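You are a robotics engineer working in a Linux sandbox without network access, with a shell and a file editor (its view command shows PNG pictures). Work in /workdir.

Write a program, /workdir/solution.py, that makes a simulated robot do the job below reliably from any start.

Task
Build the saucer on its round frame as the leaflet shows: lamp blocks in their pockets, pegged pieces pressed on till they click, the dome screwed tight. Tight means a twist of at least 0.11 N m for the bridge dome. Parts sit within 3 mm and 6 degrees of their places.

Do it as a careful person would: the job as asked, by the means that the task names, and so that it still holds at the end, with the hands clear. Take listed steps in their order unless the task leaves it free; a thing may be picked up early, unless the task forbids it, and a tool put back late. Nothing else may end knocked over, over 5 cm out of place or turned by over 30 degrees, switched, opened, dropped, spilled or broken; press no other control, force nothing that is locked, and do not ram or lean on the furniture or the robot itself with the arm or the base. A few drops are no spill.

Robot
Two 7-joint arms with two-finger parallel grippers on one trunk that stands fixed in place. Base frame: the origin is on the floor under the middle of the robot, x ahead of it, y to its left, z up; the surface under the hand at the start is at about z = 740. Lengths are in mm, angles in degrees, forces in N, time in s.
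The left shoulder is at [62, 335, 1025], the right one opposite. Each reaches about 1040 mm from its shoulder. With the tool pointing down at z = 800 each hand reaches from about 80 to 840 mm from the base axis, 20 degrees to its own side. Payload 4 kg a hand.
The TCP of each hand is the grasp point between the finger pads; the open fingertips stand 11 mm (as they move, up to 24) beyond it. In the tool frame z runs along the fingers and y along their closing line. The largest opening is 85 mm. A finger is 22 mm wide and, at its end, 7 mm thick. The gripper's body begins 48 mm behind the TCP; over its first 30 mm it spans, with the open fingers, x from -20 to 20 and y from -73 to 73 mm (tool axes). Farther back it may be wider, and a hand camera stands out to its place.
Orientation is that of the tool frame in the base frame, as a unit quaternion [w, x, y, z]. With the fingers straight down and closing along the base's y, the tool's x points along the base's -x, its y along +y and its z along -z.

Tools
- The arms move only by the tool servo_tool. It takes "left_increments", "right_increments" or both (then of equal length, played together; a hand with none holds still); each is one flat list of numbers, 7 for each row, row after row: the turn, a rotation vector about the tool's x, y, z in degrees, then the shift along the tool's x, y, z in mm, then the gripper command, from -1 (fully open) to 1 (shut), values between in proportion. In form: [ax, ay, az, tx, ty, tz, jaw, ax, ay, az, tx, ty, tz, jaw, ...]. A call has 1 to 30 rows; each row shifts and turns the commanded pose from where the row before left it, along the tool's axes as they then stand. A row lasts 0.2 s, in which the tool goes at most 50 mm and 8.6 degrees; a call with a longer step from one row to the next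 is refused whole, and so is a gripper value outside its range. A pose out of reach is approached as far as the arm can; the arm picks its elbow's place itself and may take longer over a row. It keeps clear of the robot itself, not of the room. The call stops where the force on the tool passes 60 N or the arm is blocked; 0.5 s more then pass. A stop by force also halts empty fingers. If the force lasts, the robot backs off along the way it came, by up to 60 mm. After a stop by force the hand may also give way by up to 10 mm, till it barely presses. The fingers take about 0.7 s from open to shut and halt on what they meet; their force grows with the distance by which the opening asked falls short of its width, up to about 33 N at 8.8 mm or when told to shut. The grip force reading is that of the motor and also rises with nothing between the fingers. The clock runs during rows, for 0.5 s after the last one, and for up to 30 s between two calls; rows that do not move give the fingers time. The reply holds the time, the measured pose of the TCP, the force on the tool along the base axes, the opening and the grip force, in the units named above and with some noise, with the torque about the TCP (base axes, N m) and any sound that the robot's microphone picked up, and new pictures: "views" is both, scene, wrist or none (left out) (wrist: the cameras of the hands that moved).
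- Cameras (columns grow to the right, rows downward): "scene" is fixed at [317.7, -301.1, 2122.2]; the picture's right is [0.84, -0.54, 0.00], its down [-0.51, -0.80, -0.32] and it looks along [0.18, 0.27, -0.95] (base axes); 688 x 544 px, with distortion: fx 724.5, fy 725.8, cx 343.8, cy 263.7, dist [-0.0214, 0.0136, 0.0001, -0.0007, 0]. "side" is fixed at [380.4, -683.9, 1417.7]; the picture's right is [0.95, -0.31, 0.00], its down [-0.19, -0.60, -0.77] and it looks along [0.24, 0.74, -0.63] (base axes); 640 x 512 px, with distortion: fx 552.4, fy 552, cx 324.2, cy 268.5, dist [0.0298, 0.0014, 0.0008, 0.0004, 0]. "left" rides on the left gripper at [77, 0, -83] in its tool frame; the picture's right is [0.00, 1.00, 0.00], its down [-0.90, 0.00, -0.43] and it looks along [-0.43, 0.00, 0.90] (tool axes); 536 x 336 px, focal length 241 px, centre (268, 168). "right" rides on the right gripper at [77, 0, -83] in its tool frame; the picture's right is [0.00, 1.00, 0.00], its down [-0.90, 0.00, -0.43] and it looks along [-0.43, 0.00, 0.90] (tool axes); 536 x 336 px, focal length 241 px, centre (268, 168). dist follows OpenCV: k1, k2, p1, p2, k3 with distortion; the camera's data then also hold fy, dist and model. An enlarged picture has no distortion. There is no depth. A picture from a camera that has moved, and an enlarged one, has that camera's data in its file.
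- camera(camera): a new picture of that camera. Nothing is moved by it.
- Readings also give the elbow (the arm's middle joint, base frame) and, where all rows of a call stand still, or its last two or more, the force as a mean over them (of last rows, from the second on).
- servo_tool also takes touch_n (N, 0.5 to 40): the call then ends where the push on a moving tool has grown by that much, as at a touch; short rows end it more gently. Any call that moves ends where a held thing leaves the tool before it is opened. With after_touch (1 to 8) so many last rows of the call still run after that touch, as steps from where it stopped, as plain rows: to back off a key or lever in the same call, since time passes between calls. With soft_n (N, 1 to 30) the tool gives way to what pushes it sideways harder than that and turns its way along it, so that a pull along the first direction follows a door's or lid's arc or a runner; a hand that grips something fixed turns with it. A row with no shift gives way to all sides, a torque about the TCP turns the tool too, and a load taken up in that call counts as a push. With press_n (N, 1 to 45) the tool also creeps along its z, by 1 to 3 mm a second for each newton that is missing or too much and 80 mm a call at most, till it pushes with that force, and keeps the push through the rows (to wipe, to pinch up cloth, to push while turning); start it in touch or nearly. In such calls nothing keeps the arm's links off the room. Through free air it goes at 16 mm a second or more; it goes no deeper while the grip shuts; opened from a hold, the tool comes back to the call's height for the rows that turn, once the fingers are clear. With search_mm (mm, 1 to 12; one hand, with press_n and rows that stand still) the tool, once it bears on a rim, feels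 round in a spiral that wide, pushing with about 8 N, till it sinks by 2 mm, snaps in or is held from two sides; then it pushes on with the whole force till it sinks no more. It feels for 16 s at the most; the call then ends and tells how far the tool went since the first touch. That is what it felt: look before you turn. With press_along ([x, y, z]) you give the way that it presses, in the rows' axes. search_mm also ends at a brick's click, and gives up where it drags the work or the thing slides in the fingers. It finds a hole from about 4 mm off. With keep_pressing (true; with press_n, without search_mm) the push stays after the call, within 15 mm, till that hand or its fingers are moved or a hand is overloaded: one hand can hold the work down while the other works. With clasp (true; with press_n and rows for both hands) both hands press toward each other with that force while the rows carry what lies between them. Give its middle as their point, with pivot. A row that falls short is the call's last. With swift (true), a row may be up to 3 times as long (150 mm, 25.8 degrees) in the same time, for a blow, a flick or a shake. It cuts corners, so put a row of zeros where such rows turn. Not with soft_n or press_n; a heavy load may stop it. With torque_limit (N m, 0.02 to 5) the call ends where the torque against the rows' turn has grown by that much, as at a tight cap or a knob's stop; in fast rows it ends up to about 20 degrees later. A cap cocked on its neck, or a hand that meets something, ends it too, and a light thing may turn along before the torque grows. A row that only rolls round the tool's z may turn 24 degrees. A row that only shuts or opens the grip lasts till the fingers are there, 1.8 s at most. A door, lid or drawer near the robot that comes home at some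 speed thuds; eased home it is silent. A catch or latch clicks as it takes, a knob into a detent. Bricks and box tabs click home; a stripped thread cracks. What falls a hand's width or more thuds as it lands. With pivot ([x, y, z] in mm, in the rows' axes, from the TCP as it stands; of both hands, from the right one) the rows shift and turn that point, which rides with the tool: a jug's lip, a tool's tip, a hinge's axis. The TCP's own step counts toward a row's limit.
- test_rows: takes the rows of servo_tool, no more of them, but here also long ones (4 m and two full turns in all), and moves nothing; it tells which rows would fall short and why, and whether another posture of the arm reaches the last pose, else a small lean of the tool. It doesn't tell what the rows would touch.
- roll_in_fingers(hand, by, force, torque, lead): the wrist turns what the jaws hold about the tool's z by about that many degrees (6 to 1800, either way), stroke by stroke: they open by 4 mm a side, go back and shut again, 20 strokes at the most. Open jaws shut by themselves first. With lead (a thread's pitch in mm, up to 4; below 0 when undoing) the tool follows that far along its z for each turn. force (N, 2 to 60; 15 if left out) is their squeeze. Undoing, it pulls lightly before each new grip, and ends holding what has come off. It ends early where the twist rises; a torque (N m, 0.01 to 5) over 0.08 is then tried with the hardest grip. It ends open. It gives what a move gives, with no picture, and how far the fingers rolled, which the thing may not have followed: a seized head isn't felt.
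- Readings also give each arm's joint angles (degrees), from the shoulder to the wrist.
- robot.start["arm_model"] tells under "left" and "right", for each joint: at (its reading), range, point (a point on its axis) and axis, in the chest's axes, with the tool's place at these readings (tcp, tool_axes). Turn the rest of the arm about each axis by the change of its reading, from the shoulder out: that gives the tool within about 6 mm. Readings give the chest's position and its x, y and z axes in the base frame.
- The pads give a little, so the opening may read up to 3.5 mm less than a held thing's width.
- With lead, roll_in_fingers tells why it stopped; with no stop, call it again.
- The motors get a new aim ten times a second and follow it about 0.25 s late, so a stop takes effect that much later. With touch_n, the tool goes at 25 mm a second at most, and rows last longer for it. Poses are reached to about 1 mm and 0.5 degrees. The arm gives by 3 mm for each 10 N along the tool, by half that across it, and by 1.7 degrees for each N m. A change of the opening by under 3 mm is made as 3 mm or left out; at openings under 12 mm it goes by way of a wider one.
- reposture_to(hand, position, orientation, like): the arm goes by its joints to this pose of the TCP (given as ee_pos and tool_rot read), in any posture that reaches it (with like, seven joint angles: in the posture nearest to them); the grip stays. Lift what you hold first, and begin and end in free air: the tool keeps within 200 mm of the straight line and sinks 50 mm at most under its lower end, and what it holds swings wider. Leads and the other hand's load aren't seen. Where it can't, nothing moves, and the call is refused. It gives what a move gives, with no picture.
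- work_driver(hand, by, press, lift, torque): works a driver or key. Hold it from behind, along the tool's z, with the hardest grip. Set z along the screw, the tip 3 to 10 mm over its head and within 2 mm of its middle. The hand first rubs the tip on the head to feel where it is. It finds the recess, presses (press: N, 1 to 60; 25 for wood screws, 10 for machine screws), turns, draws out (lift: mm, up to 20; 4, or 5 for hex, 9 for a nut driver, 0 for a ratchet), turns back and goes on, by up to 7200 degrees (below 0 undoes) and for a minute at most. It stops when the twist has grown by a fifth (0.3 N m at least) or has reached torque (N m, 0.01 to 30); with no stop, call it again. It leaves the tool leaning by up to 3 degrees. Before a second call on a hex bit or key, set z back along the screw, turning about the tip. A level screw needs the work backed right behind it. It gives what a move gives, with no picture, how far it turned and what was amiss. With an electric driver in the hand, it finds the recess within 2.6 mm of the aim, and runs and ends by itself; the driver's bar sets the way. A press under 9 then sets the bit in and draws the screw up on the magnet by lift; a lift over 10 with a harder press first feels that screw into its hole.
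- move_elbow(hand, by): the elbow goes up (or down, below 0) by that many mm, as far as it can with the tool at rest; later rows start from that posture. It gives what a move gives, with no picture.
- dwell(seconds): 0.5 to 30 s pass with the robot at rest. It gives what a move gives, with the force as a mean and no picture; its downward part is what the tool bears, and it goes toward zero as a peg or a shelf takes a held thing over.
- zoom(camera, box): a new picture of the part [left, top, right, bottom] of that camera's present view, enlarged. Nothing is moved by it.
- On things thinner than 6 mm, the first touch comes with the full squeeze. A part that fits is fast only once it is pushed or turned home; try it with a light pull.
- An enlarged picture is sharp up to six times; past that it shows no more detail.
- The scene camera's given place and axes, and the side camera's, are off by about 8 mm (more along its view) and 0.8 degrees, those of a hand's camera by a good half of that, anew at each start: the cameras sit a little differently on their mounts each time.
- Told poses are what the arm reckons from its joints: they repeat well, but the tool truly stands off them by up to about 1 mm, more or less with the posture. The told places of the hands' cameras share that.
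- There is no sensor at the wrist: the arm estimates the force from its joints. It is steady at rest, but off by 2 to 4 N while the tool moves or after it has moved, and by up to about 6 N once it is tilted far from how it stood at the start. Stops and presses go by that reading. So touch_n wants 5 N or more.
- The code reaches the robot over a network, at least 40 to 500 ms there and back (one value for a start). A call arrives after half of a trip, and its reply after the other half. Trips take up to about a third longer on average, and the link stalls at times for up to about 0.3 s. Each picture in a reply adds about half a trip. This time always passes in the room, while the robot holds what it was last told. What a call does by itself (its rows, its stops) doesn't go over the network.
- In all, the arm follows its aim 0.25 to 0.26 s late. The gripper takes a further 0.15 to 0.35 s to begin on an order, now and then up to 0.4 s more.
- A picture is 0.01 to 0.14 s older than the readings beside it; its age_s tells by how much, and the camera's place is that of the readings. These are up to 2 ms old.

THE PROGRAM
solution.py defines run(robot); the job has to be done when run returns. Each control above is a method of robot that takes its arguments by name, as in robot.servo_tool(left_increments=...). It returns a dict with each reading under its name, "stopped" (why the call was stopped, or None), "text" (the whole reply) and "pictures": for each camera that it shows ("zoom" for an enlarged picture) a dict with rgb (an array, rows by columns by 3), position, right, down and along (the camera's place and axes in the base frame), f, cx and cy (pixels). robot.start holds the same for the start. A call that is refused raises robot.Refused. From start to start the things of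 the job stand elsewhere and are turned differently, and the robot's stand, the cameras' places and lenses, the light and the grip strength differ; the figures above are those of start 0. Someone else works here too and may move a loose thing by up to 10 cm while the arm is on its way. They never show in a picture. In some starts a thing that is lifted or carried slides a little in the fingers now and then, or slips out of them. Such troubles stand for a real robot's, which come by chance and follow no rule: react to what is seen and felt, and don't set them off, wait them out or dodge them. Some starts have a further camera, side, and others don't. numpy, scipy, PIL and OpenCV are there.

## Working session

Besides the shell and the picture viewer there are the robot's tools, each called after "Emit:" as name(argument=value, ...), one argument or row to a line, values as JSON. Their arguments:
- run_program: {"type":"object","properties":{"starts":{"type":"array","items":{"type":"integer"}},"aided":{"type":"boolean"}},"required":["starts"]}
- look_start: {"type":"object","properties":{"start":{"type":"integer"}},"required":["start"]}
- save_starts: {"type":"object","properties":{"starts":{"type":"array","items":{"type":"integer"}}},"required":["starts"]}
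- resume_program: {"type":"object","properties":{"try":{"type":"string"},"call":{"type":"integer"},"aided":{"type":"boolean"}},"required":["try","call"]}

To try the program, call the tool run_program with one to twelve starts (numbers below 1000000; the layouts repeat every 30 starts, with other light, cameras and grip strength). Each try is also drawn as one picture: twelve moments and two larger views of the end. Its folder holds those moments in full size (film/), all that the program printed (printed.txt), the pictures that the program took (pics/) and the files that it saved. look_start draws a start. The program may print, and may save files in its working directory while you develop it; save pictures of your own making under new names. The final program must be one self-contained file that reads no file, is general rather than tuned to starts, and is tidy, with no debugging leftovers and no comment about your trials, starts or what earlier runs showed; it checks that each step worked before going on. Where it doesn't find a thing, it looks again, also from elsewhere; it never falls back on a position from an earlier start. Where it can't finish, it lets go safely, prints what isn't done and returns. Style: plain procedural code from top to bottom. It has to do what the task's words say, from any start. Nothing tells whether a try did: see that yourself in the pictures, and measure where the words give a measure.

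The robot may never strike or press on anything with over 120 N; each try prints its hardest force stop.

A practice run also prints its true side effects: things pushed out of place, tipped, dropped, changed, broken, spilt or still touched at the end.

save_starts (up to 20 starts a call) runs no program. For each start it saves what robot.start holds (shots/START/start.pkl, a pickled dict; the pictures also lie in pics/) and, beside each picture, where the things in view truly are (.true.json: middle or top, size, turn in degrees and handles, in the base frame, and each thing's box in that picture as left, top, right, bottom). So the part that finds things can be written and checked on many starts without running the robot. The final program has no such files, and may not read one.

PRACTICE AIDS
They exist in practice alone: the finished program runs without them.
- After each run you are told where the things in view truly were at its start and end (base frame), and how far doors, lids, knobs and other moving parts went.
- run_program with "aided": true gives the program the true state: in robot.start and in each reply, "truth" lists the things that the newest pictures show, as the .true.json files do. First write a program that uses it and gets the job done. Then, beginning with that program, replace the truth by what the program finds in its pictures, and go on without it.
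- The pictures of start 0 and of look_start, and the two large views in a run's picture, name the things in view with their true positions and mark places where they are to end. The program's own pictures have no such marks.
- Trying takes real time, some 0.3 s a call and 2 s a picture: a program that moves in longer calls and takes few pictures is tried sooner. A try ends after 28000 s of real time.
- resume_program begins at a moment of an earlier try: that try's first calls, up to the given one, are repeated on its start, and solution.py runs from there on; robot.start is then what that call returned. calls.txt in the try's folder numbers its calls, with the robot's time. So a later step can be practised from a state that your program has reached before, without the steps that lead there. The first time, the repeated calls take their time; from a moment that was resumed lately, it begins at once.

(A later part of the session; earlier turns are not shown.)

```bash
    things = cKDTree(np.concatenate(loose_points(ignored) + [np.zeros((1, 3))])[:, :2])
    pockets = [apply(S["frame"] @ seat, S["pieces"]["lamp"][0]["rings"][0]) for name, seat in S["done"] if name == "lamp"]
    fixed = cKDTree(np.concatenate(pockets + [S["leaflet"], np.zeros((1, 3))])[:, :2])

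    def test(points):
        behind_front = apply(inv(S["mat"]["pose"]), points)[:, 0] > -S["mat"]["half"][0] - 70
        return (on_mat(points, 170) & behind_front & (things.query(points[:, :2], distance_upper_bound=5)[0] > 4)
                & (fixed.query(points[:, :2], distance_upper_bound=10)[0] > 9))

    return test


def forget(thing):
    S["loose"] = [other for other in S["loose"] if other is not thing]


def viewpoints(hand, centre, far, facing):
    """Two tool poses, clear of the leaflet, from which a point shows from above and from one side."""
    poses = []
    for lean in (25.5, -3):
        options = [leaned_into_reach(hand, looking(centre, far, facing + turned, lean), centre)
                   for turned in (0, 60, -60, 100, -100, 180)]
        options = [T for T in options if clearance(T, 85, S["leaflet"]) > 19 and comfortable(hand, T)] or options
        sights = [(T @ MOUNT)[:3, 2] for T in poses + options]
        poses.append(max(options, key=lambda T: min(angle_between(sights[0], (T @ MOUNT)[:3, 2]), 22 * len(poses))))
    return poses


def inspect(thing):
    """Looks at a loose thing closely and brings its pose up to date.  Tells whether it is there."""
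    name, solid, centre = thing["name"], solid_of(thing), middle(thing)
    spans = {hand: np.linalg.norm(centre - S["arms"][hand]["shoulder"]) - 90 * (hand in S["busy"]) for hand in HANDS}
    hand = min(HANDS, key=spans.get)
    use(hand)
    lying = name in ("lamp", "beacon") and 45 < tilt(thing["pose"]) < 135
    views = []
    for T in viewpoints(hand, centre, 175 + solid["size"] / 2, 180 + lying * wrap(heading(thing["pose"][:3, 2]), 180)):
        travel(hand, T, S["table"] + 110, rest=3, opening=85)
        views.append(picture_of(hand, [centre], solid["size"] + 22))
    free = vacant(thing)
    found = search(name, views, lambda points: free(points) & (np.hypot(*(points - centre)[:, :2].T) < 28), tries=8)
    score, pose = max(found + [refined(name, thing["pose"], views)], key=lambda entry: entry[0])
    keep("inspect", name, views, [(score, pose)] + found)  # dev
    note("inspect", name, hand, score, [round(float(f[0]), 2) for f in found], apply(pose, solid["centre"]), tilt(pose))  # dev
    if score < 0.62:
        return False
    pose = levelled(solid, fit(solid, pose, views, (1, 0.5), (1, 1, 1, 3, 3, 3))[0])
    if name in ROUND:
        pose = pose @ yaw(heading(-pose[2, :3]) if tilt(pose) > 3 else -heading(pose[:3, 0]))
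    thing["pose"] = pose
    return True


def missing(name):
    wanted = [step for step, _ in steps()[len(S["done"]):]].count(name)
    return wanted - sum(thing["name"] == name for thing in S["loose"])


def find_parts(views):
    """Makes the list of loose things anew.  What the pictures leave in doubt is looked at closely."""
    S["loose"] = []
    for name, fallen in [(name, False) for name in KIT] + [(name, True) for name in KIT]:
        if missing(name):
            free = vacant()
            found = search(name, views, lambda points: free(points) & (on_frame(points) == fallen), 5 + 6 * missing(name))
            keep("found", name, found)  # dev
            doubted = []
            for score, pose in found:
                thing = {"name": name, "pose": pose, "troubles": 0}
                place = middle(thing)
                if not missing(name) or score < 0.4 or len(doubted) > 2:
                    break
                if vacant()(place[None])[0] and all(np.linalg.norm(place - other) > 20 for other in doubted):
                    if (score > 0.7 and name != "lamp" and not fallen) or inspect(thing):
                        S["loose"].append(thing)
                        note("found", name, score, middle(thing), tilt(thing["pose"]))  # dev
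                    else:
                        doubted.append(place)


def find_frame(views):
    found = search("frame", views, lambda points: on_mat(points, -20), tries=3)
    if not found or found[0][0] < 0.35:
        raise Failed("the frame was not found")
    note("frame", found[0][0], found[0][1][:3, 3], heading(found[0][1][:3, 0]))  # dev
    S["frame"] = shift(*found[0][1][:2, 3], S["table"] + MAT) @ yaw(heading(found[0][1][:3, 0]))


def look_over(low=False):
    """Finds the frame and all loose things again."""
    views = overview("left", low) + overview("right", low)
    keep("survey", [dict(v) for v in views])  # dev
    find_frame(views)
    find_parts(views)


def survey():
    """The first look at the table, in which the cameras' mounts are measured too."""
    views = overview("left", False) + overview("right", False)
    keep("survey", [dict(v) for v in views])  # dev
    S["cast"] = {hand: colour_cast([view for view in views if view["hand"] == hand]) for hand in HANDS}
    find_mat(views)
    find_frame(views)
    for hand in HANDS:
        calibrate(hand)
    S["table"] = S["frame"][2, 3] - MAT
    for view in views:
        view.pop("plans", None)
    find_mat(views)
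    find_leaflet(views)
    find_parts(views)
'''
open('src/70_survey.py','w').write(s)
E
cat > src/75_plan.py <<'E'


# ---------------------------------------------------------------- planning a grip

def kind(name):
    return name.split()[-1]


def grips_about(axes, width, leans, offsets, depths, cost):
    """Grips in a thing's own frame that close along the y of the given axes.

    The fingers come down their z, tipped by each lean and set off sideways by each offset, and end by
    each depth beyond their origin.  The cost is a function of these three.
    """
    return [{"pose": axes @ turn([0, lean, 0]) @ shift(offset, 0, -depth) @ yaw(flip) @ DOWN @ shift(0, 0, -fingertip(width)),
             "width": width, "cost": cost(lean, offset, depth)}
            for lean in leans for offset in offsets for depth in depths for flip in (0, 180)]


def seating_grips(name):
    """The grips with which a thing can be put in its place."""
    round_about = range(0, 180, 15)
    places = {  # the lowest place for the fingertips, the closing line, the width, the cost
        "lamp": [((x, 0, 6), 90, 9, abs(x)) for x in (0, -6, 6)],
        "board": [((0, 0, 12), 90, 16, 0)],
        "panel": [(polar(94.1, a, 2), a, 45.8, abs(a) / 2) for a in (0, -7, 7, -14, 14)],
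        "hull": [(polar(48.4, a, 16.5), a, 45.2, abs(a) / 3) for a in (0, -12, 12, -24, 24)],
        "wedge": [((86, 0, 26), 90, 26, 0)],
        "tower": [((0, 0, 29.3), a, 54, 0) for a in round_about],
        "dome": [((0, 0, 2.5), a, 33, 0) for a in round_about],
        "beacon": [((0, 0, 3), a, 13.6, 0) for a in round_about]}[kind(name)]
    most = {"dome": 0, "tower": 10, "lamp": 30, "wedge": 25}.get(name, 20)
    grips = []
    for point, closing, width, cost in places:
        for lean in range(-most, most + 1, 5):
            raised = (3 if name in ROUND else 9) * abs(np.sin(np.radians(lean)))
            grips += grips_about(shift(point + raised * UP) @ yaw(closing - 90), width, [lean], [0], [0],
                                 lambda *_: cost + abs(lean))
    return grips


def holding_grips(name):
    """Further grips, which do for turning a thing over or bringing it nearer."""
    flat, ends = turn([90, 0, 0]), yaw(90)
    places = {  # the middle of what is gripped and its closing line as y, the width, the depths
        "lamp": [(shift(0, 0, 6) @ axes, width, (3, 1.5, 0, -1.2)) for axes, width in ((np.eye(4), 9), (ends, 24), (flat, 12.4))],
        "beacon": [(shift(0, 0, 6.2) @ yaw(a), 13.6, (3.5, 2, 0.5, -1)) for a in (0, 30, 60, 90, 120, 150)],
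        "dome": [(shift(0, 0, 5) @ yaw(a), 33, (3, 1, -1)) for a in range(0, 180, 30)],
        "tower": [(shift(0, 0, 18) @ yaw(a), 54, (4, -4)) for a in range(0, 180, 30)],
        "board": [(shift(0, 0, 9) @ yaw(a), 46, (5, 2)) for a in range(0, 180, 30)],
        "panel": [(yaw(a) @ shift(94.1, 0, 5) @ ends, 45.8, (2, 0, -2)) for a in (0, -10, 10, -18, 18)],
        "hull": [(yaw(a) @ shift(48.4, 0, 13) @ ends, 45.2, (4, -2)) for a in (0, -20, 20, -40, 40)],
        "wedge": [(shift(50, 0, 14), 25, (6, 2, -2)), (shift(52, 0, 13.8) @ flat, 27.5, (6, 3, 0))]}[kind(name)]
    offsets = (0, -3, 3, -6, 6) if name in ("lamp", "beacon") else (0,)
    return [grip for axes, width, depths in places for grip in grips_about(
        axes, width, range(0, 360, 10), offsets, depths,
        lambda lean, offset, depth: 12 + abs(wrap(lean, 90)) / 2 + abs(offset) + 3 * (depths[0] - depth))]


def clearance(T, opening, points):
    """The least distance of the hand from some points, up to 20."""
    local = apply(inv(T), points)
    local = local[(np.abs(local[:, :2]) < [125, 100]).all(1) & (local[:, 2] < 45)]
    least = 20.0
    for low, high in gripper_boxes(opening):
        outside = np.maximum(np.maximum(low - local, local - high), 0)
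        least = min(least, np.sqrt((outside ** 2).sum(1).min(initial=400)))
    return least


def headroom(T, opening):
    """The height of the hand over the mat or the table, with some to spare for all but the fingertips."""
    boxes = gripper_boxes(opening)
    corners = np.stack([boxes[:, corner, [0, 1, 2]] for corner in np.ndindex(2, 2, 2)], 1).reshape(-1, 3)
    corners = corners @ np.swapaxes(T[..., :3, :3], -1, -2) + T[..., None, :3, 3]
    return (corners[..., 2] - support(corners) - 5 * (np.arange(corners.shape[-2]) >= 16)).min(-1)


def reaches(hand, T):
    return within_reach(hand, T, 6) & within_reach(hand, shift(0, 0, 50) @ T) & (T[..., 2, 2] < -0.4)


def comfortable(hand, T):
    q = posture(hand, T)
    return q is not None and joint_room(hand, q) > 6


def effort(hand, T):
    """A cost for a tool pose.  It is low near the shoulder, upright and with the camera turned away from the robot."""
    far = np.linalg.norm(T[..., :3, 3] - S["arms"][hand]["shoulder"], axis=-1)
    return far / 100 + (T[..., 0, 0] < 0) + np.degrees(np.arccos(np.clip(-T[..., 2, 2], -1, 1))) / 5


def opening_for(thing, grip, points):
    """The opening with which the fingers can come down around a thing, or None."""
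    T, width = thing["pose"] @ grip["pose"], grip["width"]
    for spare in (16, 9, 6):
        opening = min(width + spare, 85)
        if min(headroom(T, opening), headroom(T, width)) > 1.2:
            if clearance(grip["pose"], opening, solid_of(thing)["points"]) > 1.5:
                if min(clearance(T, opening, points), clearance(T, width, points)) > spare / 6:
                    return opening
    return None


def pick_options(thing, grips, goals=None):
    """The grips and hands that reach a thing and one of its goals, the cheapest first."""
    options = []
    for grip in grips:
        pick = thing["pose"] @ grip["pose"]
        for hand in HANDS if pick[2, 2] < -0.4 else ():
            if reaches(hand, pick):
                puts = [0] if goals is None else put_costs(hand, grip, goals)
                options.append((grip["cost"] + effort(hand, pick) + np.min(puts), {**grip, "hand": hand}))
    return [way for cost, way in sorted(options, key=lambda option: option[0]) if cost < np.inf]


def can_pick(thing, way, points):
    way["opening"] = opening_for(thing, way, points)
    return way["opening"] is not None and comfortable(way["hand"], thing["pose"] @ way["pose"])


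def put_costs(hand, grip, goals):
    poses, costs = goals
    puts = poses @ grip["pose"]
    able = reaches(hand, puts)
    able[able] = headroom(puts[able], grip["width"]) > 1.2
    return np.where(able, costs + effort(hand, puts), np.inf)


def can_put(way, goals, points, margin):
    """Gives a way the cheapest of the goals at which the hand has room to open.  Tells whether there is one."""
    costs = put_costs(way["hand"], way, goals)
    for number in np.argsort(costs)[:min(np.isfinite(costs).sum(), 16)]:
        put = goals[0][number] @ way["pose"]
        if clearance(put, way["width"] + 6, points) > margin and comfortable(way["hand"], put):
            way["goal"] = goals[0][number]
            return True
    return False


def best_way(thing, grips, goals, margin):
    """The cheapest way to take a thing to one of some goals, or None."""
    points = obstacles(thing)
    for way in pick_options(thing, grips, goals):
        if can_pick(thing, way, points) and can_put(way, goals, points, margin):
            return way
    return None


def seat_goals(name, seat):
    """The poses that count as a thing's place, with their costs."""
    spins = range(0, 360, 30) if name in ROUND else (0, 180) if name == "lamp" else (0,)
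    return np.array([S["frame"] @ seat @ yaw(spin) for spin in spins]), np.zeros(len(spins))


def free_spots(thing):
    """A few roomy places on the mat that both hands reach well, each with a cost."""
    size, half = solid_of(thing)["size"], S["mat"]["half"]
    grid = apply(S["mat"]["pose"], level_grid(size + 12 - half, half - size - 12, 10, 0.0).reshape(-1, 3))
    taken = np.concatenate(loose_points(thing) + [apply(S["frame"], S["solids"]["frame"]["points"])])
    room = cKDTree(taken[:, :2]).query(grid[:, :2])[0] - size
    far = np.max([np.hypot(*(grid - S["arms"][hand]["shoulder"])[:, :2].T) for hand in HANDS], 0)
    costs = np.maximum(35 - room, 0) + np.maximum(far - 620, 0) / 5 + np.linalg.norm(grid - middle(thing), axis=1) / 50
    costs += 10 * ~on_mat(grid, -size - 30) + np.where(room < 8, np.inf, 0)
    spots = []
    while len(spots) < 4 and np.isfinite(costs).any():
        spots.append((grid[np.argmin(costs)], costs.min()))
        costs[np.linalg.norm(grid - spots[-1][0], axis=1) < 50] = np.inf
    return spots


def rests(name):
    """The ways to set a thing down, with their costs: first upright, then those that are a step towards it.

    A small thing may be let go at a lean from which it settles by itself.
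    """
    if name not in ("lamp", "beacon"):
        return [[(np.eye(4), 0)]]
    axes = np.eye(3)[:2] if name == "lamp" else np.eye(3)[1:2]
    upright = [(turn(axis * lean), abs(lean) / 2) for axis in axes for lean in (0, -10, 10, -20, 20, -25, 25)]
    sideways = [(turn(axes[0] * side * (90 + lean)), lean / 2) for side in (1, -1) for lean in (0, 10, 20, 30)]
    return [upright, sideways, [(turn([180, 0, 0]), 0)]]


def spot_goals(thing, lies):
    """Poses at which a thing may be set down on the mat, with their costs."""
    solid, poses, costs = solid_of(thing), [], []
    for spot, spot_cost in free_spots(thing):
        for lie, cost in lies:
            pose = lie @ shift(-solid["centre"])
            pose = shift(0, 0, -apply(pose, solid["points"])[:, 2].min()) @ pose
            poses += [shift(spot) @ yaw(spin) @ pose for spin in range(0, 360, 30)]
            costs += [spot_cost + cost] * 12
    return np.reshape(poses, (-1, 4, 4)), np.array(costs)


def meeting_pose(thing, give, take):
    """A pose in the air at which one hand can pass a thing to the other, or None."""
    side = 1 if take["hand"] == "left" else -1
    place = apply(take["goal"], solid_of(thing)["centre"]) * [1, 1, 0] + (S["table"] + 170) * UP
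    options = []
    for lean, swing, spin in itertools.product((20, 35, 50, 65, 80), (0, 25, 50), range(0, 360, 20)):
        pose = yaw(side * swing) @ turn([-side * lean, 0, 0]) @ yaw(spin) @ DOWN @ inv(take["pose"])
        pose = placed(pose @ shift(solid_of(thing)["centre"]), place) @ shift(-solid_of(thing)["centre"])
        giver = pose @ give["pose"]
        if giver[2, 2] < 0.05 and side * giver[1, 2] > 0.3 and giver[0, 2] > -0.1:
            options.append((effort(give["hand"], giver) + effort(take["hand"], pose @ take["pose"]), pose))
    points = obstacles(thing)
    for _, pose in sorted(options, key=lambda option: option[0])[:30]:
        poses = [(way["hand"], pose @ way["pose"] @ shift(0, 0, back)) for way in (give, take) for back in (0, -70)]
        if all(headroom(T, 85) > 20 and clearance(T, 85, points) > 19 and comfortable(hand, T) for hand, T in poses):
            return pose
    return None


def passing_ways(thing):
    """Two ways: one hand lifts a thing that lies the wrong way up, the other takes it over and sets it upright."""
    points, goals = obstacles(thing), spot_goals(thing, rests(thing["name"])[0])
    gives = (way for way in pick_options(thing, holding_grips(thing["name"])) if can_pick(thing, way, points))
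    for give in itertools.islice(gives, 25):
        giver = apply(give["pose"], np.concatenate([hand_points(give["width"]), hand_points(give["width"] + 12)]))
        for grip in sorted(seating_grips(thing["name"]), key=lambda grip: grip["cost"])[:12]:
            take = {**grip, "hand": other_hand(give["hand"]), "opening": grip["width"] + 14}
            if clearance(take["pose"], take["opening"], giver) > 5 and can_put(take, goals, points, 3):
                give["goal"] = meeting_pose(thing, give, take)
                if give["goal"] is not None:
                    return [give, take]
    return None


def detour(thing):
    """The ways that bring a thing which can't go straight to its place into a better lie."""
    name = thing["name"]
    for lies in rests(name):
        way = best_way(thing, seating_grips(name) + holding_grips(name), spot_goals(thing, lies), 3)
        if way:
            return [way]
    ways = passing_ways(thing)
    if not ways:
        raise Failed("no way to grip it was found")
    return ways
E
cat > src/80_handle.py <<'E'


# ---------------------------------------------------------------- taking and carrying

def from_picture(view, goal):
    """The pose to aim at so that the tool gets to a goal worked out from the latest picture."""
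    return S["aim"][view["hand"]] @ inv(view["tool"]) @ goal


def squeeze(hand, opening):
    S["opening"][hand] = opening
    send(hand, still(3))


def back_off(hand, opening, far=45):
    squeeze(hand, opening)
    move(hand, [S["aim"][hand] @ shift(0, 0, -far)], step=15, rest=2)


def grasp(thing, way):
    """Closes the fingers on a thing, after a last look from just before it."""
    hand, solid = way["hand"], solid_of(thing)
    travel(hand, thing["pose"] @ way["pose"] @ shift(0, 0, -45), S["table"] + 100, rest=3, opening=way["opening"])
    view = picture_of(hand, apply(thing["pose"], solid["points"]), 10)
    aloft = thing is S["held"]
    pose, met, _ = fit(solid, thing["pose"], [view], (5, 3, 2, 1, 0.5) if aloft else (3, 2, 1, 0.5),
                       (3, 3, 3, 2, 2, 2) if aloft else (2, 2, 0.7, 0.5, 0.5, 3))
    keep("pregrasp", thing["name"], view, pose)  # dev
    note("pregrasp", hand, way["cost"], way["opening"], 180 - tilt(tool(hand)), met, apply(pose, solid["centre"]) - middle(thing))  # dev
    if met < 0.45:
        raise Failed("it is no longer where it was")
    thing["pose"] = pose
    goal = from_picture(view, pose @ way["pose"])
    move(hand, [goal @ shift(0, 0, -32)])
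    move(hand, [goal], step=10, rest=2, touch_n=7)
    note("down", S["reply"]["stopped"], tool(hand)[:3, 3] - goal[:3, 3], force(hand))  # dev
    if S["reply"]["stopped"] and distance(tool(hand), goal)[0] > 2:
        back_off(hand, way["opening"])
        raise Failed("the fingers met something")
    squeeze(hand, 0)
    note("gap", gap(hand), way["width"], force(hand))  # dev
    if abs(gap(hand) - way["width"]) > 3.5:
        back_off(hand, way["opening"])
        raise Failed("the fingers missed it")
    forget(thing)
    thing.update(hand=hand, held=inv(way["pose"]), width=gap(hand))
    S["held"] = thing


def check_grip(thing):
    if gap(thing["hand"]) < thing["width"] - 4:
        S["held"] = None
        S["loose"].append(thing)
        raise Failed("it slipped out of the fingers")


def see_held(thing, points=(), margin=8):
    """Measures how a thing sits in the fingers.  Gives the picture, which also takes in some other points."""
    hand, solid = thing["hand"], solid_of(thing)
    check_grip(thing)
    points = np.concatenate([apply(tool(hand) @ thing["held"], solid["points"]), np.reshape(points, (-1, 3))])
    view = picture_of(hand, points, margin)
    T = view["tool"]
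    pose, met, _ = fit(solid, T @ thing["held"], [view], (2, 1, 0.5), (1.5, 1, 1, 1.5, 2, 1.5), axes=T)
    if met < 0.55:
        for slide, pitch in itertools.product((0, 4), (0, -10, 10)):
            start = T @ shift(0, 0, slide) @ about([0, 0, 15], [0, pitch, 0]) @ thing["held"]
            other, better, _ = fit(solid, start, [view], (5, 3, 2, 1, 0.5), (4, 1, 4, 3, 10, 4), axes=T)
            if better > met + 0.08:
                pose, met = other, better
    keep("lifted", thing["name"], view, inv(T) @ pose)  # dev
    note("held", gap(hand), met, apply(inv(T) @ pose, solid["centre"]) - apply(thing["held"], solid["centre"]), rotvec(inv(T) @ pose @ inv(thing["held"])))  # dev
    if met < 0.4:
        raise Failed("it can't be made out in the fingers")
    thing["held"] = inv(T) @ pose
    return view


def take(thing, way):
    use(way["hand"])
    grasp(thing, way)
    move(way["hand"], [shift(0, 0, 30) @ S["aim"][way["hand"]]], step=15, rest=2)
    see_held(thing)


def carry(thing, goal):
    """Takes a held thing to a pose, passing over what lies between."""
    hand, load = thing["hand"], apply(thing["held"], solid_of(thing)["points"][::3])
    T = goal @ inv(thing["held"])
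    hang = max(-apply(placed(A, 0), load)[:, 2].min() for A in (S["aim"][hand], T))
    travel(hand, T, S["table"] + MAT + 30 + hang, load, step=30, rest=3)
    check_grip(thing)


def unload(hand):
    """Takes back the push that the arm has stored up."""
    for _ in range(4):
        if force(hand)[2] < 5:
            break
        send(hand, [np.r_[0, 0, 0, tool(hand)[2, :3] * max(0.15 * force(hand)[2], 0.8)]] * 2 + still(1))
    S["aim"][hand] = tool(hand)


def release(thing):
    """Opens the fingers a little and draws them back.  The thing counts as loose where it then lies."""
    hand = thing["hand"]
    thing["pose"] = tool(hand) @ thing["held"]
    S["held"] = None
    S["loose"].append(thing)
    back_off(hand, gap(hand) + 7)


def lower(thing, goal):
    """Lowers a held thing till it touches, and lets it go."""
    hand = thing["hand"]
    T = goal @ inv(thing["held"])
    T = shift(0, 0, max(1 - headroom(T, gap(hand)), -0.5)) @ T
    move(hand, [S["aim"][hand] @ inv(tool(hand)) @ T], step=3, rest=2, touch_n=6)
    note("lowered", S["reply"]["stopped"], tool(hand)[:3, 3] - T[:3, 3], force(hand), 180 - tilt(T), tilt(goal))  # dev
    release(thing)


def pass_over(thing, give, take):
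    """Holds a thing out to the other hand, which takes it."""
    carry(thing, give["goal"])
    thing["pose"] = see_held(thing)["tool"] @ thing["held"]
    S["busy"].add(take["hand"])
    travel(take["hand"], thing["pose"] @ take["pose"] @ shift(0, 0, -90), S["table"] + 200, opening=take["opening"])
    try:
        grasp(thing, take)
    except Failed:
        back_off(take["hand"], take["opening"])
        park(take["hand"])
        raise
    back_off(give["hand"], give["width"] + 12, far=80)
    park(give["hand"])
    see_held(thing)


def rearrange(thing):
    """Sets a thing down anew, so that it can be gripped for its place."""
    ways = detour(thing)
    note("detour", [(w["hand"], w["width"], round(w["cost"], 1), w["goal"][:3, 3].round().tolist(), round(tilt(w["goal"]))) for w in ways])  # dev
    thing["back"] = thing["pose"]
    take(thing, ways[0])
    if len(ways) > 1:
        pass_over(thing, *ways)
    thing["back"] = ways[-1]["goal"]
    carry(thing, shift(0, 0, 15) @ thing["back"])
    see_held(thing)
    lower(thing, thing["back"])


def let_go():
    """After a trouble: what is still in the hand is put back."""
    thing = S["held"]
    if thing:
        try:
            check_grip(thing)
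            carry(thing, shift(0, 0, 15) @ thing["back"])
        except Failed as trouble:
            print(f"{thing['name']}: {trouble}")
        if S["held"]:
            lower(thing, thing["back"])
E
cat > src/85_build.py <<'E'


# ---------------------------------------------------------------- putting things in their places

# how high over its place a thing is lined up
RISE = {"lamp": 8, "board": 49, "panel": 10, "hull": 18, "wedge": 32, "tower": 49, "dome": 12, "beacon": 12}
PEGGED = ("board", "panel", "hull", "wedge", "beacon")


def nearest_seat(name, seat, pose):
    """A thing's place, turned to suit its pose as far as its shape leaves that free."""
    spin = heading((inv(S["frame"] @ seat) @ pose)[:3, 0])
    return S["frame"] @ seat @ yaw(spin if name in ROUND else 180 * (abs(spin) > 90 and name == "lamp"))


def off_seat(name, seat, pose):
    """How far a thing's middle lies beside its place and above it, and by how much it is turned."""
    target, centre = nearest_seat(name, seat, pose), S["solids"][name]["centre"]
    miss = apply(pose, centre) - apply(target, centre)
    return np.hypot(*miss[:2]), miss[2], distance(pose, target)[1]


def see_frame(view, thing, pose):
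    """Brings the frame's pose up to date from a picture in which a thing hides a part of it."""
    frame, met, _ = fit(S["solids"]["frame"], S["frame"], [view], (3, 2, 1, 0.5), (2, 2, 0.7, 0.1, 0.1, 0.5),
                        [(solid_of(thing), pose)])
    keep("align", thing["name"], view, pose, frame)  # dev
    note("frame", met, frame[:3, 3] - S["frame"][:3, 3], heading(frame[:3, 0]))  # dev
    if met < 0.5:
        S["doubt"] = True
        raise Failed("the frame is no longer where it was")
    S["frame"] = shift(frame[:3, 3]) @ yaw(heading(frame[:3, 0]))


def align(thing, seat):
    """Lines a held thing up over its place, seeing both in one picture.  Gives the pose to aim at for the place."""
    name, hand, solid = thing["name"], thing["hand"], solid_of(thing)
    rise = RISE[kind(name)]
    for _ in range(4):
        view = see_held(thing, apply(S["frame"] @ seat, solid["points"]), 35 if solid["size"] < 30 else 15)
        pose = view["tool"] @ thing["held"]
        see_frame(view, thing, pose)
        T = nearest_seat(name, seat, pose) @ inv(thing["held"])
        if clearance(T, gap(hand), obstacles()) < 0.2 or not within_reach(hand, T):
            raise Failed("it has slid too far in the fingers")
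        beside, above, turned = off_seat(name, seat, pose)
        note("align", beside, above, turned)  # dev
        goal = from_picture(view, T)
        if beside < 1 and abs(above - rise) < 2 and turned < 1.5:
            break
        move(hand, [shift(0, 0, rise) @ goal], step=8, rest=3)
    return goal


def press(hand, newtons):
    """Pushes down, feeling round for the hole."""
    send(hand, still(5), press_n=newtons, search_mm=3, press_along=(-tool(hand)[2, :3]).tolist())
    note("press", [l for l in S["reply"]["text"].splitlines() if "went" in l or "heard" in l], force(hand), gap(hand), S["reply"]["time"])  # dev
    unload(hand)


def insert(thing, seat):
    """Lowers a held thing into its place.  A pegged one is pressed till it clicks."""
    name, hand = thing["name"], thing["hand"]
    for _ in range(3):
        goal = align(thing, seat)
        low = shift(tool(hand)[:3, 3] - S["aim"][hand][:3, 3]) @ goal
        S["heard"].clear()
        move(hand, [shift(0, 0, -1.5) @ goal], step=2, rest=2, touch_n=6)
        note("touch", S["reply"]["stopped"] is not None, tool(hand)[:3, 3] - low[:3, 3], force(hand), S["heard"], S["reply"]["time"])  # dev
        check_grip(thing)
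        if name == "dome":
            return screw(thing, low)
        pegged = kind(name) in PEGGED
        if not clicked() if pegged else tool(hand)[2, 3] > low[2, 3] + 2.5:
            press(hand, 28 if pegged else 10)
        note("end", tool(hand)[:3, 3] - low[:3, 3])  # dev
        if distance(tool(hand), low)[0] < (5 if pegged else 2.5) and (clicked() or not pegged):
            return
        move(hand, [shift(0, 0, RISE[kind(name)]) @ goal], step=5, rest=3)
    raise Failed("it would not go home")


def clicked():
    return any("snap" in sound or "click" in sound for sound in S["heard"])


def screw(thing, low):
    hand = thing["hand"]
    for _ in range(3):
        r = call("roll_in_fingers", hand=hand, by=1800, force=20, torque=0.15, lead=1.0)
        note("roll", [l for l in r["text"].splitlines() if not l.startswith(("left", "right", "chest"))], tool(hand)[:3, 3] - low[:3, 3], gap(hand), r[hand + "_wrist_torque"])  # dev
    S["aim"][hand] = tool(hand)


def check_seat(thing, seat):
    """Looks whether a thing that has been let go sits in its place."""
    name, hand, solid = thing["name"], thing["hand"], solid_of(thing)
    squeeze(hand, 85)
    target = nearest_seat(name, seat, thing["pose"])
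    view = picture_of(hand, apply(target, solid["points"]), 35 if solid["size"] < 30 else 20)
    pose, met, _ = fit(solid, target, [view], (3, 2, 1, 0.5), (3, 3, 3, 5, 5, 5), [(S["solids"]["frame"], S["frame"])])
    see_frame(view, thing, pose)
    beside, above, turned = off_seat(name, seat, pose)
    note("placed", met, beside, above, turned)  # dev
    if met < 0.5 or beside > 2 or abs(above) > 2.2 or turned > 4:
        raise Failed("it does not sit right")


def locate(name):
    """The loose thing of a name that is best to begin with, freshly looked at."""
    for again in range(3):
        if again or S["doubt"]:
            look_over(low=again > 1)
            S["doubt"] = False
        things = [thing for thing in S["loose"] if thing["name"] == name]
        if things:
            thing = min(things, key=lambda thing: 100 * thing["troubles"] + tilt(thing["pose"]) + 200 * ~on_frame(middle(thing)))
            if inspect(thing):
                return thing
    raise Failed("it was not found")


def install(name, seat):
    """One step of the leaflet.  Tells whether it was done."""
    for _ in range(10):
        thing = None
        try:
            thing = locate(name)
            way = best_way(thing, seating_grips(name), seat_goals(name, seat), 0.7)
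            if not way:
                rearrange(thing)
                continue
            thing["back"] = thing["pose"]
            take(thing, way)
            carry(thing, shift(0, 0, RISE[kind(name)] + 12) @ way["goal"])
            insert(thing, seat)
            release(thing)
            check_seat(thing, seat)
        except Failed as trouble:
            print(f"{name}: {trouble}")
            let_go()
            if thing:
                thing["troubles"] += 1
                S["doubt"] |= thing["troubles"] > 1
            continue
        forget(thing)
        S["done"].append((name, seat))
        S["pieces"]["frame"] += moved(seat, *S["pieces"][name])
        S["solids"]["frame"] = build(S["pieces"]["frame"])
        return True
    return False


def begin(robot):
    S.clear()
    S.update(robot=robot, reply=dict(robot.start), table=740.0, leaflet=np.zeros((0, 3)), loose=[], done=[], heard=[],
             held=None, doubt=False, busy=set(HANDS), opening=dict.fromkeys(HANDS, 85), mount=dict.fromkeys(HANDS, MOUNT))
    S["aim"] = {hand: tool(hand) for hand in HANDS}
    read_arms(robot.start)
    make_solids()


def run(robot):
    begin(robot)
    try:
        survey()
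    except Failed as trouble:
        print(trouble)
    else:
        for name, seat in steps():
            checkpoint(name)  # dev
            if not install(name, seat):
                break
    for hand in HANDS:
        park(hand)
    left = [name for name, _ in steps()[len(S["done"]):]]
    print("Not done: " + ", ".join(left) if left else "The saucer is built.")
E
sed -i 's/^import cv2$/import itertools\n\nimport cv2/' src/10_geom.py
cat > dev/hooks.py <<'E'

import pickle, time, os
DEBUG = []; CALLS = [0]; T0 = time.process_time()
def strip(x):
    if isinstance(x, dict): return {k: strip(v) for k, v in x.items() if k not in ("levels", "plans", "cast") or "rgb" not in x}
    if isinstance(x, (list, tuple)): return type(x)(strip(v) for v in x)
    return x
def state(): return strip({k: v for k, v in S.items() if k not in ("robot", "solids", "pieces", "reply")})
def keep(*a):
    with open('debug.pkl', 'ab') as f: pickle.dump(strip(a) + ({'done': len(S['done']), 'mount': S['mount']},), f)
def note(*a):
    print("   ", *[np.round(x, 2).tolist() if isinstance(x, (np.ndarray, float)) else x for x in a], flush=True)
def log(name, arguments, reply):
    for l in reply["text"].splitlines():
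        if l.startswith('heard') and 'snap' not in l: note('!!', name, l)
    if name in ('reposture_to', 'move_elbow'): note(name, arguments.get('hand'))
    if reply['stopped'] and not ('touch_n' in arguments or 'press_n' in arguments): note('!! stopped', name, reply['stopped'])
def checkpoint(name):
    print(len(S['done']), name, 't', S['reply']['time'], 'cpu', round(time.process_time() - T0), flush=True)
    pickle.dump({**state(), 'time': S['reply']['time']}, open('cp%02d.pkl' % len(S['done']), 'wb'))
    pickle.dump(state(), open('state.pkl', 'wb'))
def restore(path):
    S.update(pickle.load(open(path, 'rb'))); make_solids()
    for name, seat in S['done']: S['pieces']['frame'] += moved(seat, *S['pieces'][name])
    S['solids']['frame'] = build(S['pieces']['frame'])
E
cat > mk.sh <<'E'
#!/bin/bash
cd /workdir
if [ "$1" = final ]; then cat src/*.py | grep -v '# dev$' > solution.py; else cat src/*.py dev/hooks.py $@ > solution.py; fi
python3 -c "import ast;ast.parse(open('solution.py').read())" && wc -l solution.py
E
chmod +x mk.sh; ./mk.sh
cat >> dev/lib.py <<'E'
exec(open('dev/hooks.py').read())
def keep(*a): pass
S.update(done=[],loose=[],leaflet=np.zeros((0,3)),busy=set())
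def records(run):
    out=[]
    with open(f'runs/{run}/debug.pkl','rb') as f:
        while True:
            try: out.append(pickle.load(f))
            except EOFError: return out
def arms(s):
    read_arms(pickle.load(open(f'shots/{s%30}/start.pkl','rb')))
E
```

```text
1948 solution.py
```

```bash
cd /workdir && ls && wc -l src/*.py dev/hooks.py && cat mk.sh && cat dev/hooks.py && cat src/10_geom.py src/20_arm.py src/30_move.py
```

```text
dev
mk.sh
pics
runs
shots
solution.py
src
start0
v
  106 src/10_geom.py
  109 src/20_arm.py
  150 src/30_move.py
   56 src/40_cam.py
  252 src/50_shapes.py
   31 src/55_gripper.py
  136 src/60_fit.py
  238 src/65_search.py
  261 src/70_survey.py
  242 src/75_plan.py
  164 src/80_handle.py
  178 src/85_build.py
   25 dev/hooks.py
 1948 total
#!/bin/bash
cd /workdir
if [ "$1" = final ]; then cat src/*.py | grep -v '# dev$' > solution.py; else cat src/*.py dev/hooks.py $@ > solution.py; fi
python3 -c "import ast;ast.parse(open('solution.py').read())" && wc -l solution.py

import pickle, time, os
DEBUG = []; CALLS = [0]; T0 = time.process_time()
def strip(x):
    if isinstance(x, dict): return {k: strip(v) for k, v in x.items() if k not in ("levels", "plans", "cast") or "rgb" not in x}
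    if isinstance(x, (list, tuple)): return type(x)(strip(v) for v in x)
    return x
def state(): return strip({k: v for k, v in S.items() if k not in ("robot", "solids", "pieces", "reply")})
def keep(*a):
    with open('debug.pkl', 'ab') as f: pickle.dump(strip(a) + ({'done': len(S['done']), 'mount': S['mount']},), f)
def note(*a):
    print("   ", *[np.round(x, 2).tolist() if isinstance(x, (np.ndarray, float)) else x for x in a], flush=True)
def log(name, arguments, reply):
    for l in reply["text"].splitlines():
        if l.startswith('heard') and 'snap' not in l: note('!!', name, l)
    if name in ('reposture_to', 'move_elbow'): note(name, arguments.get('hand'))
    if reply['stopped'] and not ('touch_n' in arguments or 'press_n' in arguments): note('!! stopped', name, reply['stopped'])
def checkpoint(name):
    print(len(S['done']), name, 't', S['reply']['time'], 'cpu', round(time.process_time() - T0), flush=True)
    pickle.dump({**state(), 'time': S['reply']['time']}, open('cp%02d.pkl' % len(S['done']), 'wb'))
    pickle.dump(state(), open('state.pkl', 'wb'))
def restore(path):
    S.update(pickle.load(open(path, 'rb'))); make_solids()
    for name, seat in S['done']: S['pieces']['frame'] += moved(seat, *S['pieces'][name])
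    S['solids']['frame'] = build(S['pieces']['frame'])
"""Builds the saucer model on its frame, in the order of the leaflet.

Every part is found and measured with the hand cameras by fitting its edges.  Poses are 4 x 4
matrices in the base frame; lengths are in mm, angles in degrees.
"""
import itertools

import cv2
import numpy as np
from scipy import ndimage
from scipy.spatial import cKDTree
from scipy.spatial.transform import Rotation

HANDS = ("left", "right")
UP = np.array([0.0, 0.0, 1.0])
S = {}  # all that is known about the robot and the table in this run


class Failed(Exception):
    """A step that did not work."""


# ---------------------------------------------------------------- poses

def unit(v):
    return np.asarray(v, float) / max(np.linalg.norm(v), 1e-9)


def turn(vector):
    """The pose that turns by a rotation vector."""
    T = np.eye(4)
    T[:3, :3] = cv2.Rodrigues(np.radians(np.asarray(vector, float)))[0]
    return T


def yaw(angle):
    return turn([0, 0, angle])


def shift(x, y=None, z=None):
    T = np.eye(4)
    T[:3, 3] = x if y is None else (x, y, z)
    return T


def inv(T):
    I = np.eye(4)
    I[:3, :3] = T[:3, :3].T
    I[:3, 3] = -T[:3, :3].T @ T[:3, 3]
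    return I


def apply(T, points):
    return np.asarray(points, float) @ T[:3, :3].T + T[:3, 3]


def placed(T, position):
    """The orientation of T at another position."""
    T = T.copy()
    T[:3, 3] = position
    return T


def about(point, vector):
    """The motion that turns by a rotation vector about a point."""
    return shift(point) @ turn(vector) @ shift(-np.asarray(point, float))


def rotvec(T):
    return Rotation.from_matrix(T[:3, :3]).as_rotvec(degrees=True)


def angle_between(a, b):
    return np.degrees(np.arctan2(np.linalg.norm(np.cross(a, b)), np.dot(a, b)))


def tilt(T):
    """How far the z axis of a pose leans from the vertical."""
    return angle_between(T[:3, 2], UP)


def heading(v):
    return np.degrees(np.arctan2(v[1], v[0]))


def wrap(angle, period=360):
    return (angle + period / 2) % period - period / 2


def polar(r, angle, z=0.0):
    r, angle, z = np.broadcast_arrays(r, np.radians(angle), z)
    return np.stack([r * np.cos(angle), r * np.sin(angle), z], -1).astype(float)


def blend(A, B, share):
    """The pose that lies a share of the way from A to B."""
    return placed(A @ turn(share * rotvec(inv(A) @ B)), A[:3, 3] + share * (B[:3, 3] - A[:3, 3]))


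def distance(A, B):
    """How far apart two poses are, in mm and in degrees."""
    return np.linalg.norm(A[:3, 3] - B[:3, 3]), np.linalg.norm(rotvec(inv(A) @ B))


DOWN = turn([0, 180, 0])  # fingers down, camera towards the robot


# ---------------------------------------------------------------- arm model

def joints(hand):
    return np.array(S["reply"][hand + "_joint angles"], float)


def forward(hand, q):
    """The tool pose at joint angles q, with a point on each joint and its axis."""
    model = S["arms"][hand]
    T, points, axes = S["chest"], [], []
    for point, axis, angle in zip(model["point"], model["axis"], q - model["at"]):
        points.append(T[:3, :3] @ point + T[:3, 3])
        axes.append(T[:3, :3] @ axis)
        step = turn(axis * angle)
        step[:3, 3] = point - step[:3, :3] @ point
        T = T @ step
    return T @ model["tool"], np.array(points), np.array(axes)


def elbow_lean(hand, points):
    """How far the elbow leans outwards from the top of its circle."""
    along = unit(points[5] - points[1])
    top = unit(UP - along * along[2])
    out = np.cross(top, along) * (1 if hand == "left" else -1)
    return np.degrees(np.arctan2((points[3] - points[1]) @ out, (points[3] - points[1]) @ top))


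def joint_step(hand, q, goal, lean=None):
    """One least-squares step of the joints towards a pose, and the miss before it."""
    T, points, axes = forward(hand, q)
    error = np.r_[(goal[:3, 3] - T[:3, 3]) / 1000, np.radians(rotvec(goal @ inv(T)))]
    J = np.r_[np.cross(axes, (T[:3, 3] - points) / 1000).T, axes.T]
    step = np.degrees(J.T @ np.linalg.solve(J @ J.T + 1e-5 * np.eye(6), error))
    if lean is not None:
        free = np.linalg.svd(J)[2][-1]
        now = elbow_lean(hand, points)
        rate = elbow_lean(hand, forward(hand, q + free)[1]) - now
        step = step + free * np.clip((lean - now) * rate / (rate ** 2 + 0.02), -15, 15)
    return q + step * min(1, 25 / max(np.abs(step).max(), 1e-9)), np.linalg.norm(error)


def joint_room(hand, q):
    """The smallest distance of a joint from the end of its range."""
    low, high = S["arms"][hand]["range"].T
    return min((q - low).min(), (high - q).min(), q[3] - 8)


def within_reach(hand, T, spare=0):
    arm = S["arms"][hand]
    span = np.linalg.norm(T[..., :3, 3] - arm["hand_length"] * T[..., :3, 2] - arm["shoulder"], axis=-1)
    return (265 < span) & (span < arm["length"] - 5 - spare)


def posture(hand, T, lean=12):
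    """Joint angles with the elbow up that put the tool at T, or None."""
    if not within_reach(hand, T):
        return None
    arm = S["arms"][hand]
    wrist = T[:3, 3] - arm["hand_length"] * T[:3, 2]
    q = np.array([0.0, 35, 0, 75, 0, 65, 0])
    side = forward(hand, q)[2][0, 2]
    q[0] = side * heading(wrist - arm["shoulder"])
    now, _, axes = forward(hand, q)
    q[6] = rotvec(T @ inv(now)) @ axes[6]
    for _ in range(25):
        before = q
        q, miss = joint_step(hand, q, T, lean)
        if miss < 1e-3 and np.abs(q - before).max() < 0.5:
            q[6] = wrap(q[6])
            return q
    return None


def follow(hand, q, poses):
    """The joint angles after the tool has gone through the poses, and the least room on the way."""
    room, start = joint_room(hand, q), forward(hand, q)[0]
    for goal in poses:
        mm, degrees = distance(start, goal)
        count = int(max(mm / 60, degrees / 20)) + 1
        for share in np.arange(1, count + 1) / count:
            T = blend(start, goal, share)
            if not within_reach(hand, T):
                return q, -90.0
            for _ in range(4):
                q, miss = joint_step(hand, q, T)
                if miss < 0.01:
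                    break
            room = min(room, joint_room(hand, q))
        start = goal
    return q, room


def read_arms(start):
    S["chest"] = shift(start["chest position"])
    S["chest"][:3, :3] = np.array(start["chest axes"]).T
    S["arms"] = {}
    for hand in HANDS:
        told = start["arm_model"][hand]
        arm = {key: np.array(told[key], float) for key in ("at", "range", "point")}
        arm["axis"] = np.array([unit(axis) for axis in told["axis"]])
        arm["tool"] = shift(told["tcp"])
        arm["tool"][:3, :3] = Rotation.from_matrix(np.array(told["tool_axes"]).T).as_matrix()
        shoulder, elbow, wrist = arm["point"][[1, 3, 5]]
        arm["shoulder"] = apply(S["chest"], shoulder)
        arm["length"] = np.linalg.norm(elbow - shoulder) + np.linalg.norm(wrist - elbow)
        arm["hand_length"] = np.linalg.norm(told["tcp"] - wrist)
        S["arms"][hand] = arm


# ---------------------------------------------------------------- moving

def tool(hand):
    """The measured pose of a hand's TCP."""
    w, x, y, z = S["reply"][hand + "_tool_rot"]
    T = shift(S["reply"][hand + "_ee_pos"])
    T[:3, :3] = Rotation.from_quat([x, y, z, w]).as_matrix()
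    return T


def gap(hand):
    return S["reply"][hand + "_finger_gap"]


def force(hand):
    return np.array(S["reply"][hand + "_ft_force"], float)


def call(name, **arguments):
    """Runs a control of the robot and keeps its readings."""
    reply = getattr(S["robot"], name)(**arguments)
    S["reply"] = {**S["reply"], **reply}
    S["heard"] += [line for line in reply["text"].splitlines() if line.startswith("heard")]
    log(name, arguments, reply)  # dev
    return reply


def send(hand, rows, **options):
    """Plays rows of (turn, shift) with the present opening.  Returns the last reply."""
    jaw = float(np.clip(1 - S["opening"][hand] / 42.5, -1, 1))
    for first in range(0, len(rows), 30):
        flat = [float(v) for row in rows[first:first + 30] for v in (*row, jaw)]
        reply = call("servo_tool", **{hand + "_increments": flat}, views="none", **options)
        if reply["stopped"]:
            break
    return reply


def still(count):
    return [np.zeros(6)] * count


def move(hand, poses, step=45.0, rest=0, opening=None, **options):
    """Takes the tool straight through the poses.  Tells whether it got to the last one."""
    if opening is not None:
        S["opening"][hand] = opening
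    rows, start = [], S["aim"][hand]
    for goal in poses:
        mm, degrees = distance(start, goal)
        if mm < 0.01 and degrees < 0.01:
            continue
        count = int(max(mm / step, degrees / min(8.0, step / 3))) + 1
        stops = [blend(start, goal, i / count) for i in range(count + 1)]
        rows += [np.r_[rotvec(D), D[:3, 3]] for D in (inv(a) @ b for a, b in zip(stops, stops[1:]))]
        start = goal
    reply = send(hand, rows + still(rest) or still(1), **options)
    mm, degrees = distance(tool(hand), start)
    arrived = not reply["stopped"] and mm < 4 and degrees < 2
    S["aim"][hand] = start if arrived else tool(hand)
    return arrived


def routes(start, goal):
    """The two ways round from one tool pose to another, each as a list of poses."""
    lean_a, lean_b = (turn(unit(np.cross(-UP, T[:3, 2])) * angle_between(-UP, T[:3, 2])) for T in (start, goal))
    from_yaw, to_yaw = (heading((inv(L) @ T)[:3, 0]) for L, T in ((lean_a, start), (lean_b, goal)))
    short = wrap(to_yaw - from_yaw)
    for angle in (short, short - np.copysign(360, short)):
        count = int(abs(angle) / 60) + 1
        yield [placed(blend(lean_a, lean_b, s) @ yaw(s * angle) @ inv(lean_a) @ start,
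                      start[:3, 3] + s * (goal[:3, 3] - start[:3, 3]))
               for s in np.arange(1, count + 1) / count]


def best_route(hand, q, start, goal):
    """The route that keeps the joints in their ranges: its poses, the last joint angles, the room."""
    best = None
    for poses in routes(start, goal):
        end, room = follow(hand, q, poses)
        if best is None or room > best[2] + 1:
            best = poses, end, room
        if room > 12:
            break
    return best


def raise_elbow(hand):
    """Brings the elbow back towards the top of its circle where it has wandered off."""
    points = forward(hand, joints(hand))[1]
    lean = elbow_lean(hand, points)
    if abs(lean - 8) > 22:
        along = unit(points[5] - points[1])
        radius = np.linalg.norm(np.cross(points[3] - points[1], along)) * np.hypot(*along[:2])
        rise = radius * (np.cos(np.radians(12 if lean > 0 else 3)) - np.cos(np.radians(lean)))
        if rise > 4:
            call("move_elbow", hand=hand, by=float(rise))


def over_things(poses, points):
    """A path in short steps, each raised till some points that ride with the tool pass over all that is known."""
    path = poses[:1]
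    for start, goal in zip(poses, poses[1:]):
        mm, degrees = distance(start, goal)
        count = int(max(mm / 22, degrees / 7.5)) + 1
        path += [blend(start, goal, (i + 1) / count) for i in range(count)]
    known, ground = obstacles(), np.full((400, 400), S["table"])
    np.maximum.at(ground, tuple(np.clip(known[:, :2].T // 5 + [[0], [200]], 0, 399).astype(int)), known[:, 2])
    ground = ndimage.maximum_filter(ground, 7)
    heights = []
    for T in path:
        x, y, z = apply(T, points).T
        under = ground[tuple(np.clip([x // 5, y // 5 + 200], 0, 399).astype(int))]
        heights.append(T[2, 3] + max((under + 12 - z).max(), 0))
    return [placed(T, [*T[:2, 3], z]) for T, z in zip(path, ndimage.maximum_filter1d(heights, 3))]


def travel(hand, goal, height=0.0, load=(), **options):
    """Goes to a pose through free air, no lower than a height.  The load is points of a thing in the hand."""
    start = S["aim"][hand]
    lifted = [placed(T, [*T[:2, 3], max(T[2, 3], height)]) for T in (start, goal)]
    q = follow(hand, joints(hand), lifted[:1])[0]
    poses, _, room = best_route(hand, q, *lifted)
    if room < 2 and posture(hand, lifted[1]) is not None and reposture(hand, goal):
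        poses, lifted[0] = lifted[1:], S["aim"][hand]
    opening = max(gap(hand), options.get("opening", 0))
    poses = over_things(lifted[:1] + poses, np.concatenate([hand_points(opening), np.reshape(load, (-1, 3))]))
    if not move(hand, poses + [goal], **options) and S["reply"]["stopped"]:
        raise Failed("the arm was stopped on its way")


def reposture(hand, goal):
    """Swings the arm by its joints to its usual posture, well above a pose."""
    here = S["aim"][hand]
    move(hand, [placed(here, [*here[:2, 3], max(here[2, 3], S["table"] + 200)])])
    above = placed(goal, [*goal[:2, 3], max(goal[2, 3], S["table"] + 200)])
    for _ in range(8):
        q = posture(hand, above)
        if q is not None:
            x, y, z, w = Rotation.from_matrix(above[:3, :3]).as_quat()
            try:
                call("reposture_to", hand=hand, position=above[:3, 3].tolist(),
                     orientation=[float(w), float(x), float(y), float(z)], like=np.clip(q, -174, 174).tolist())
            except S["robot"].Refused:
                return False
            S["aim"][hand] = tool(hand)
            return True
        above = shift(-15 * unit(above[:3, 3] - S["arms"][hand]["shoulder"])) @ above
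    return False
```

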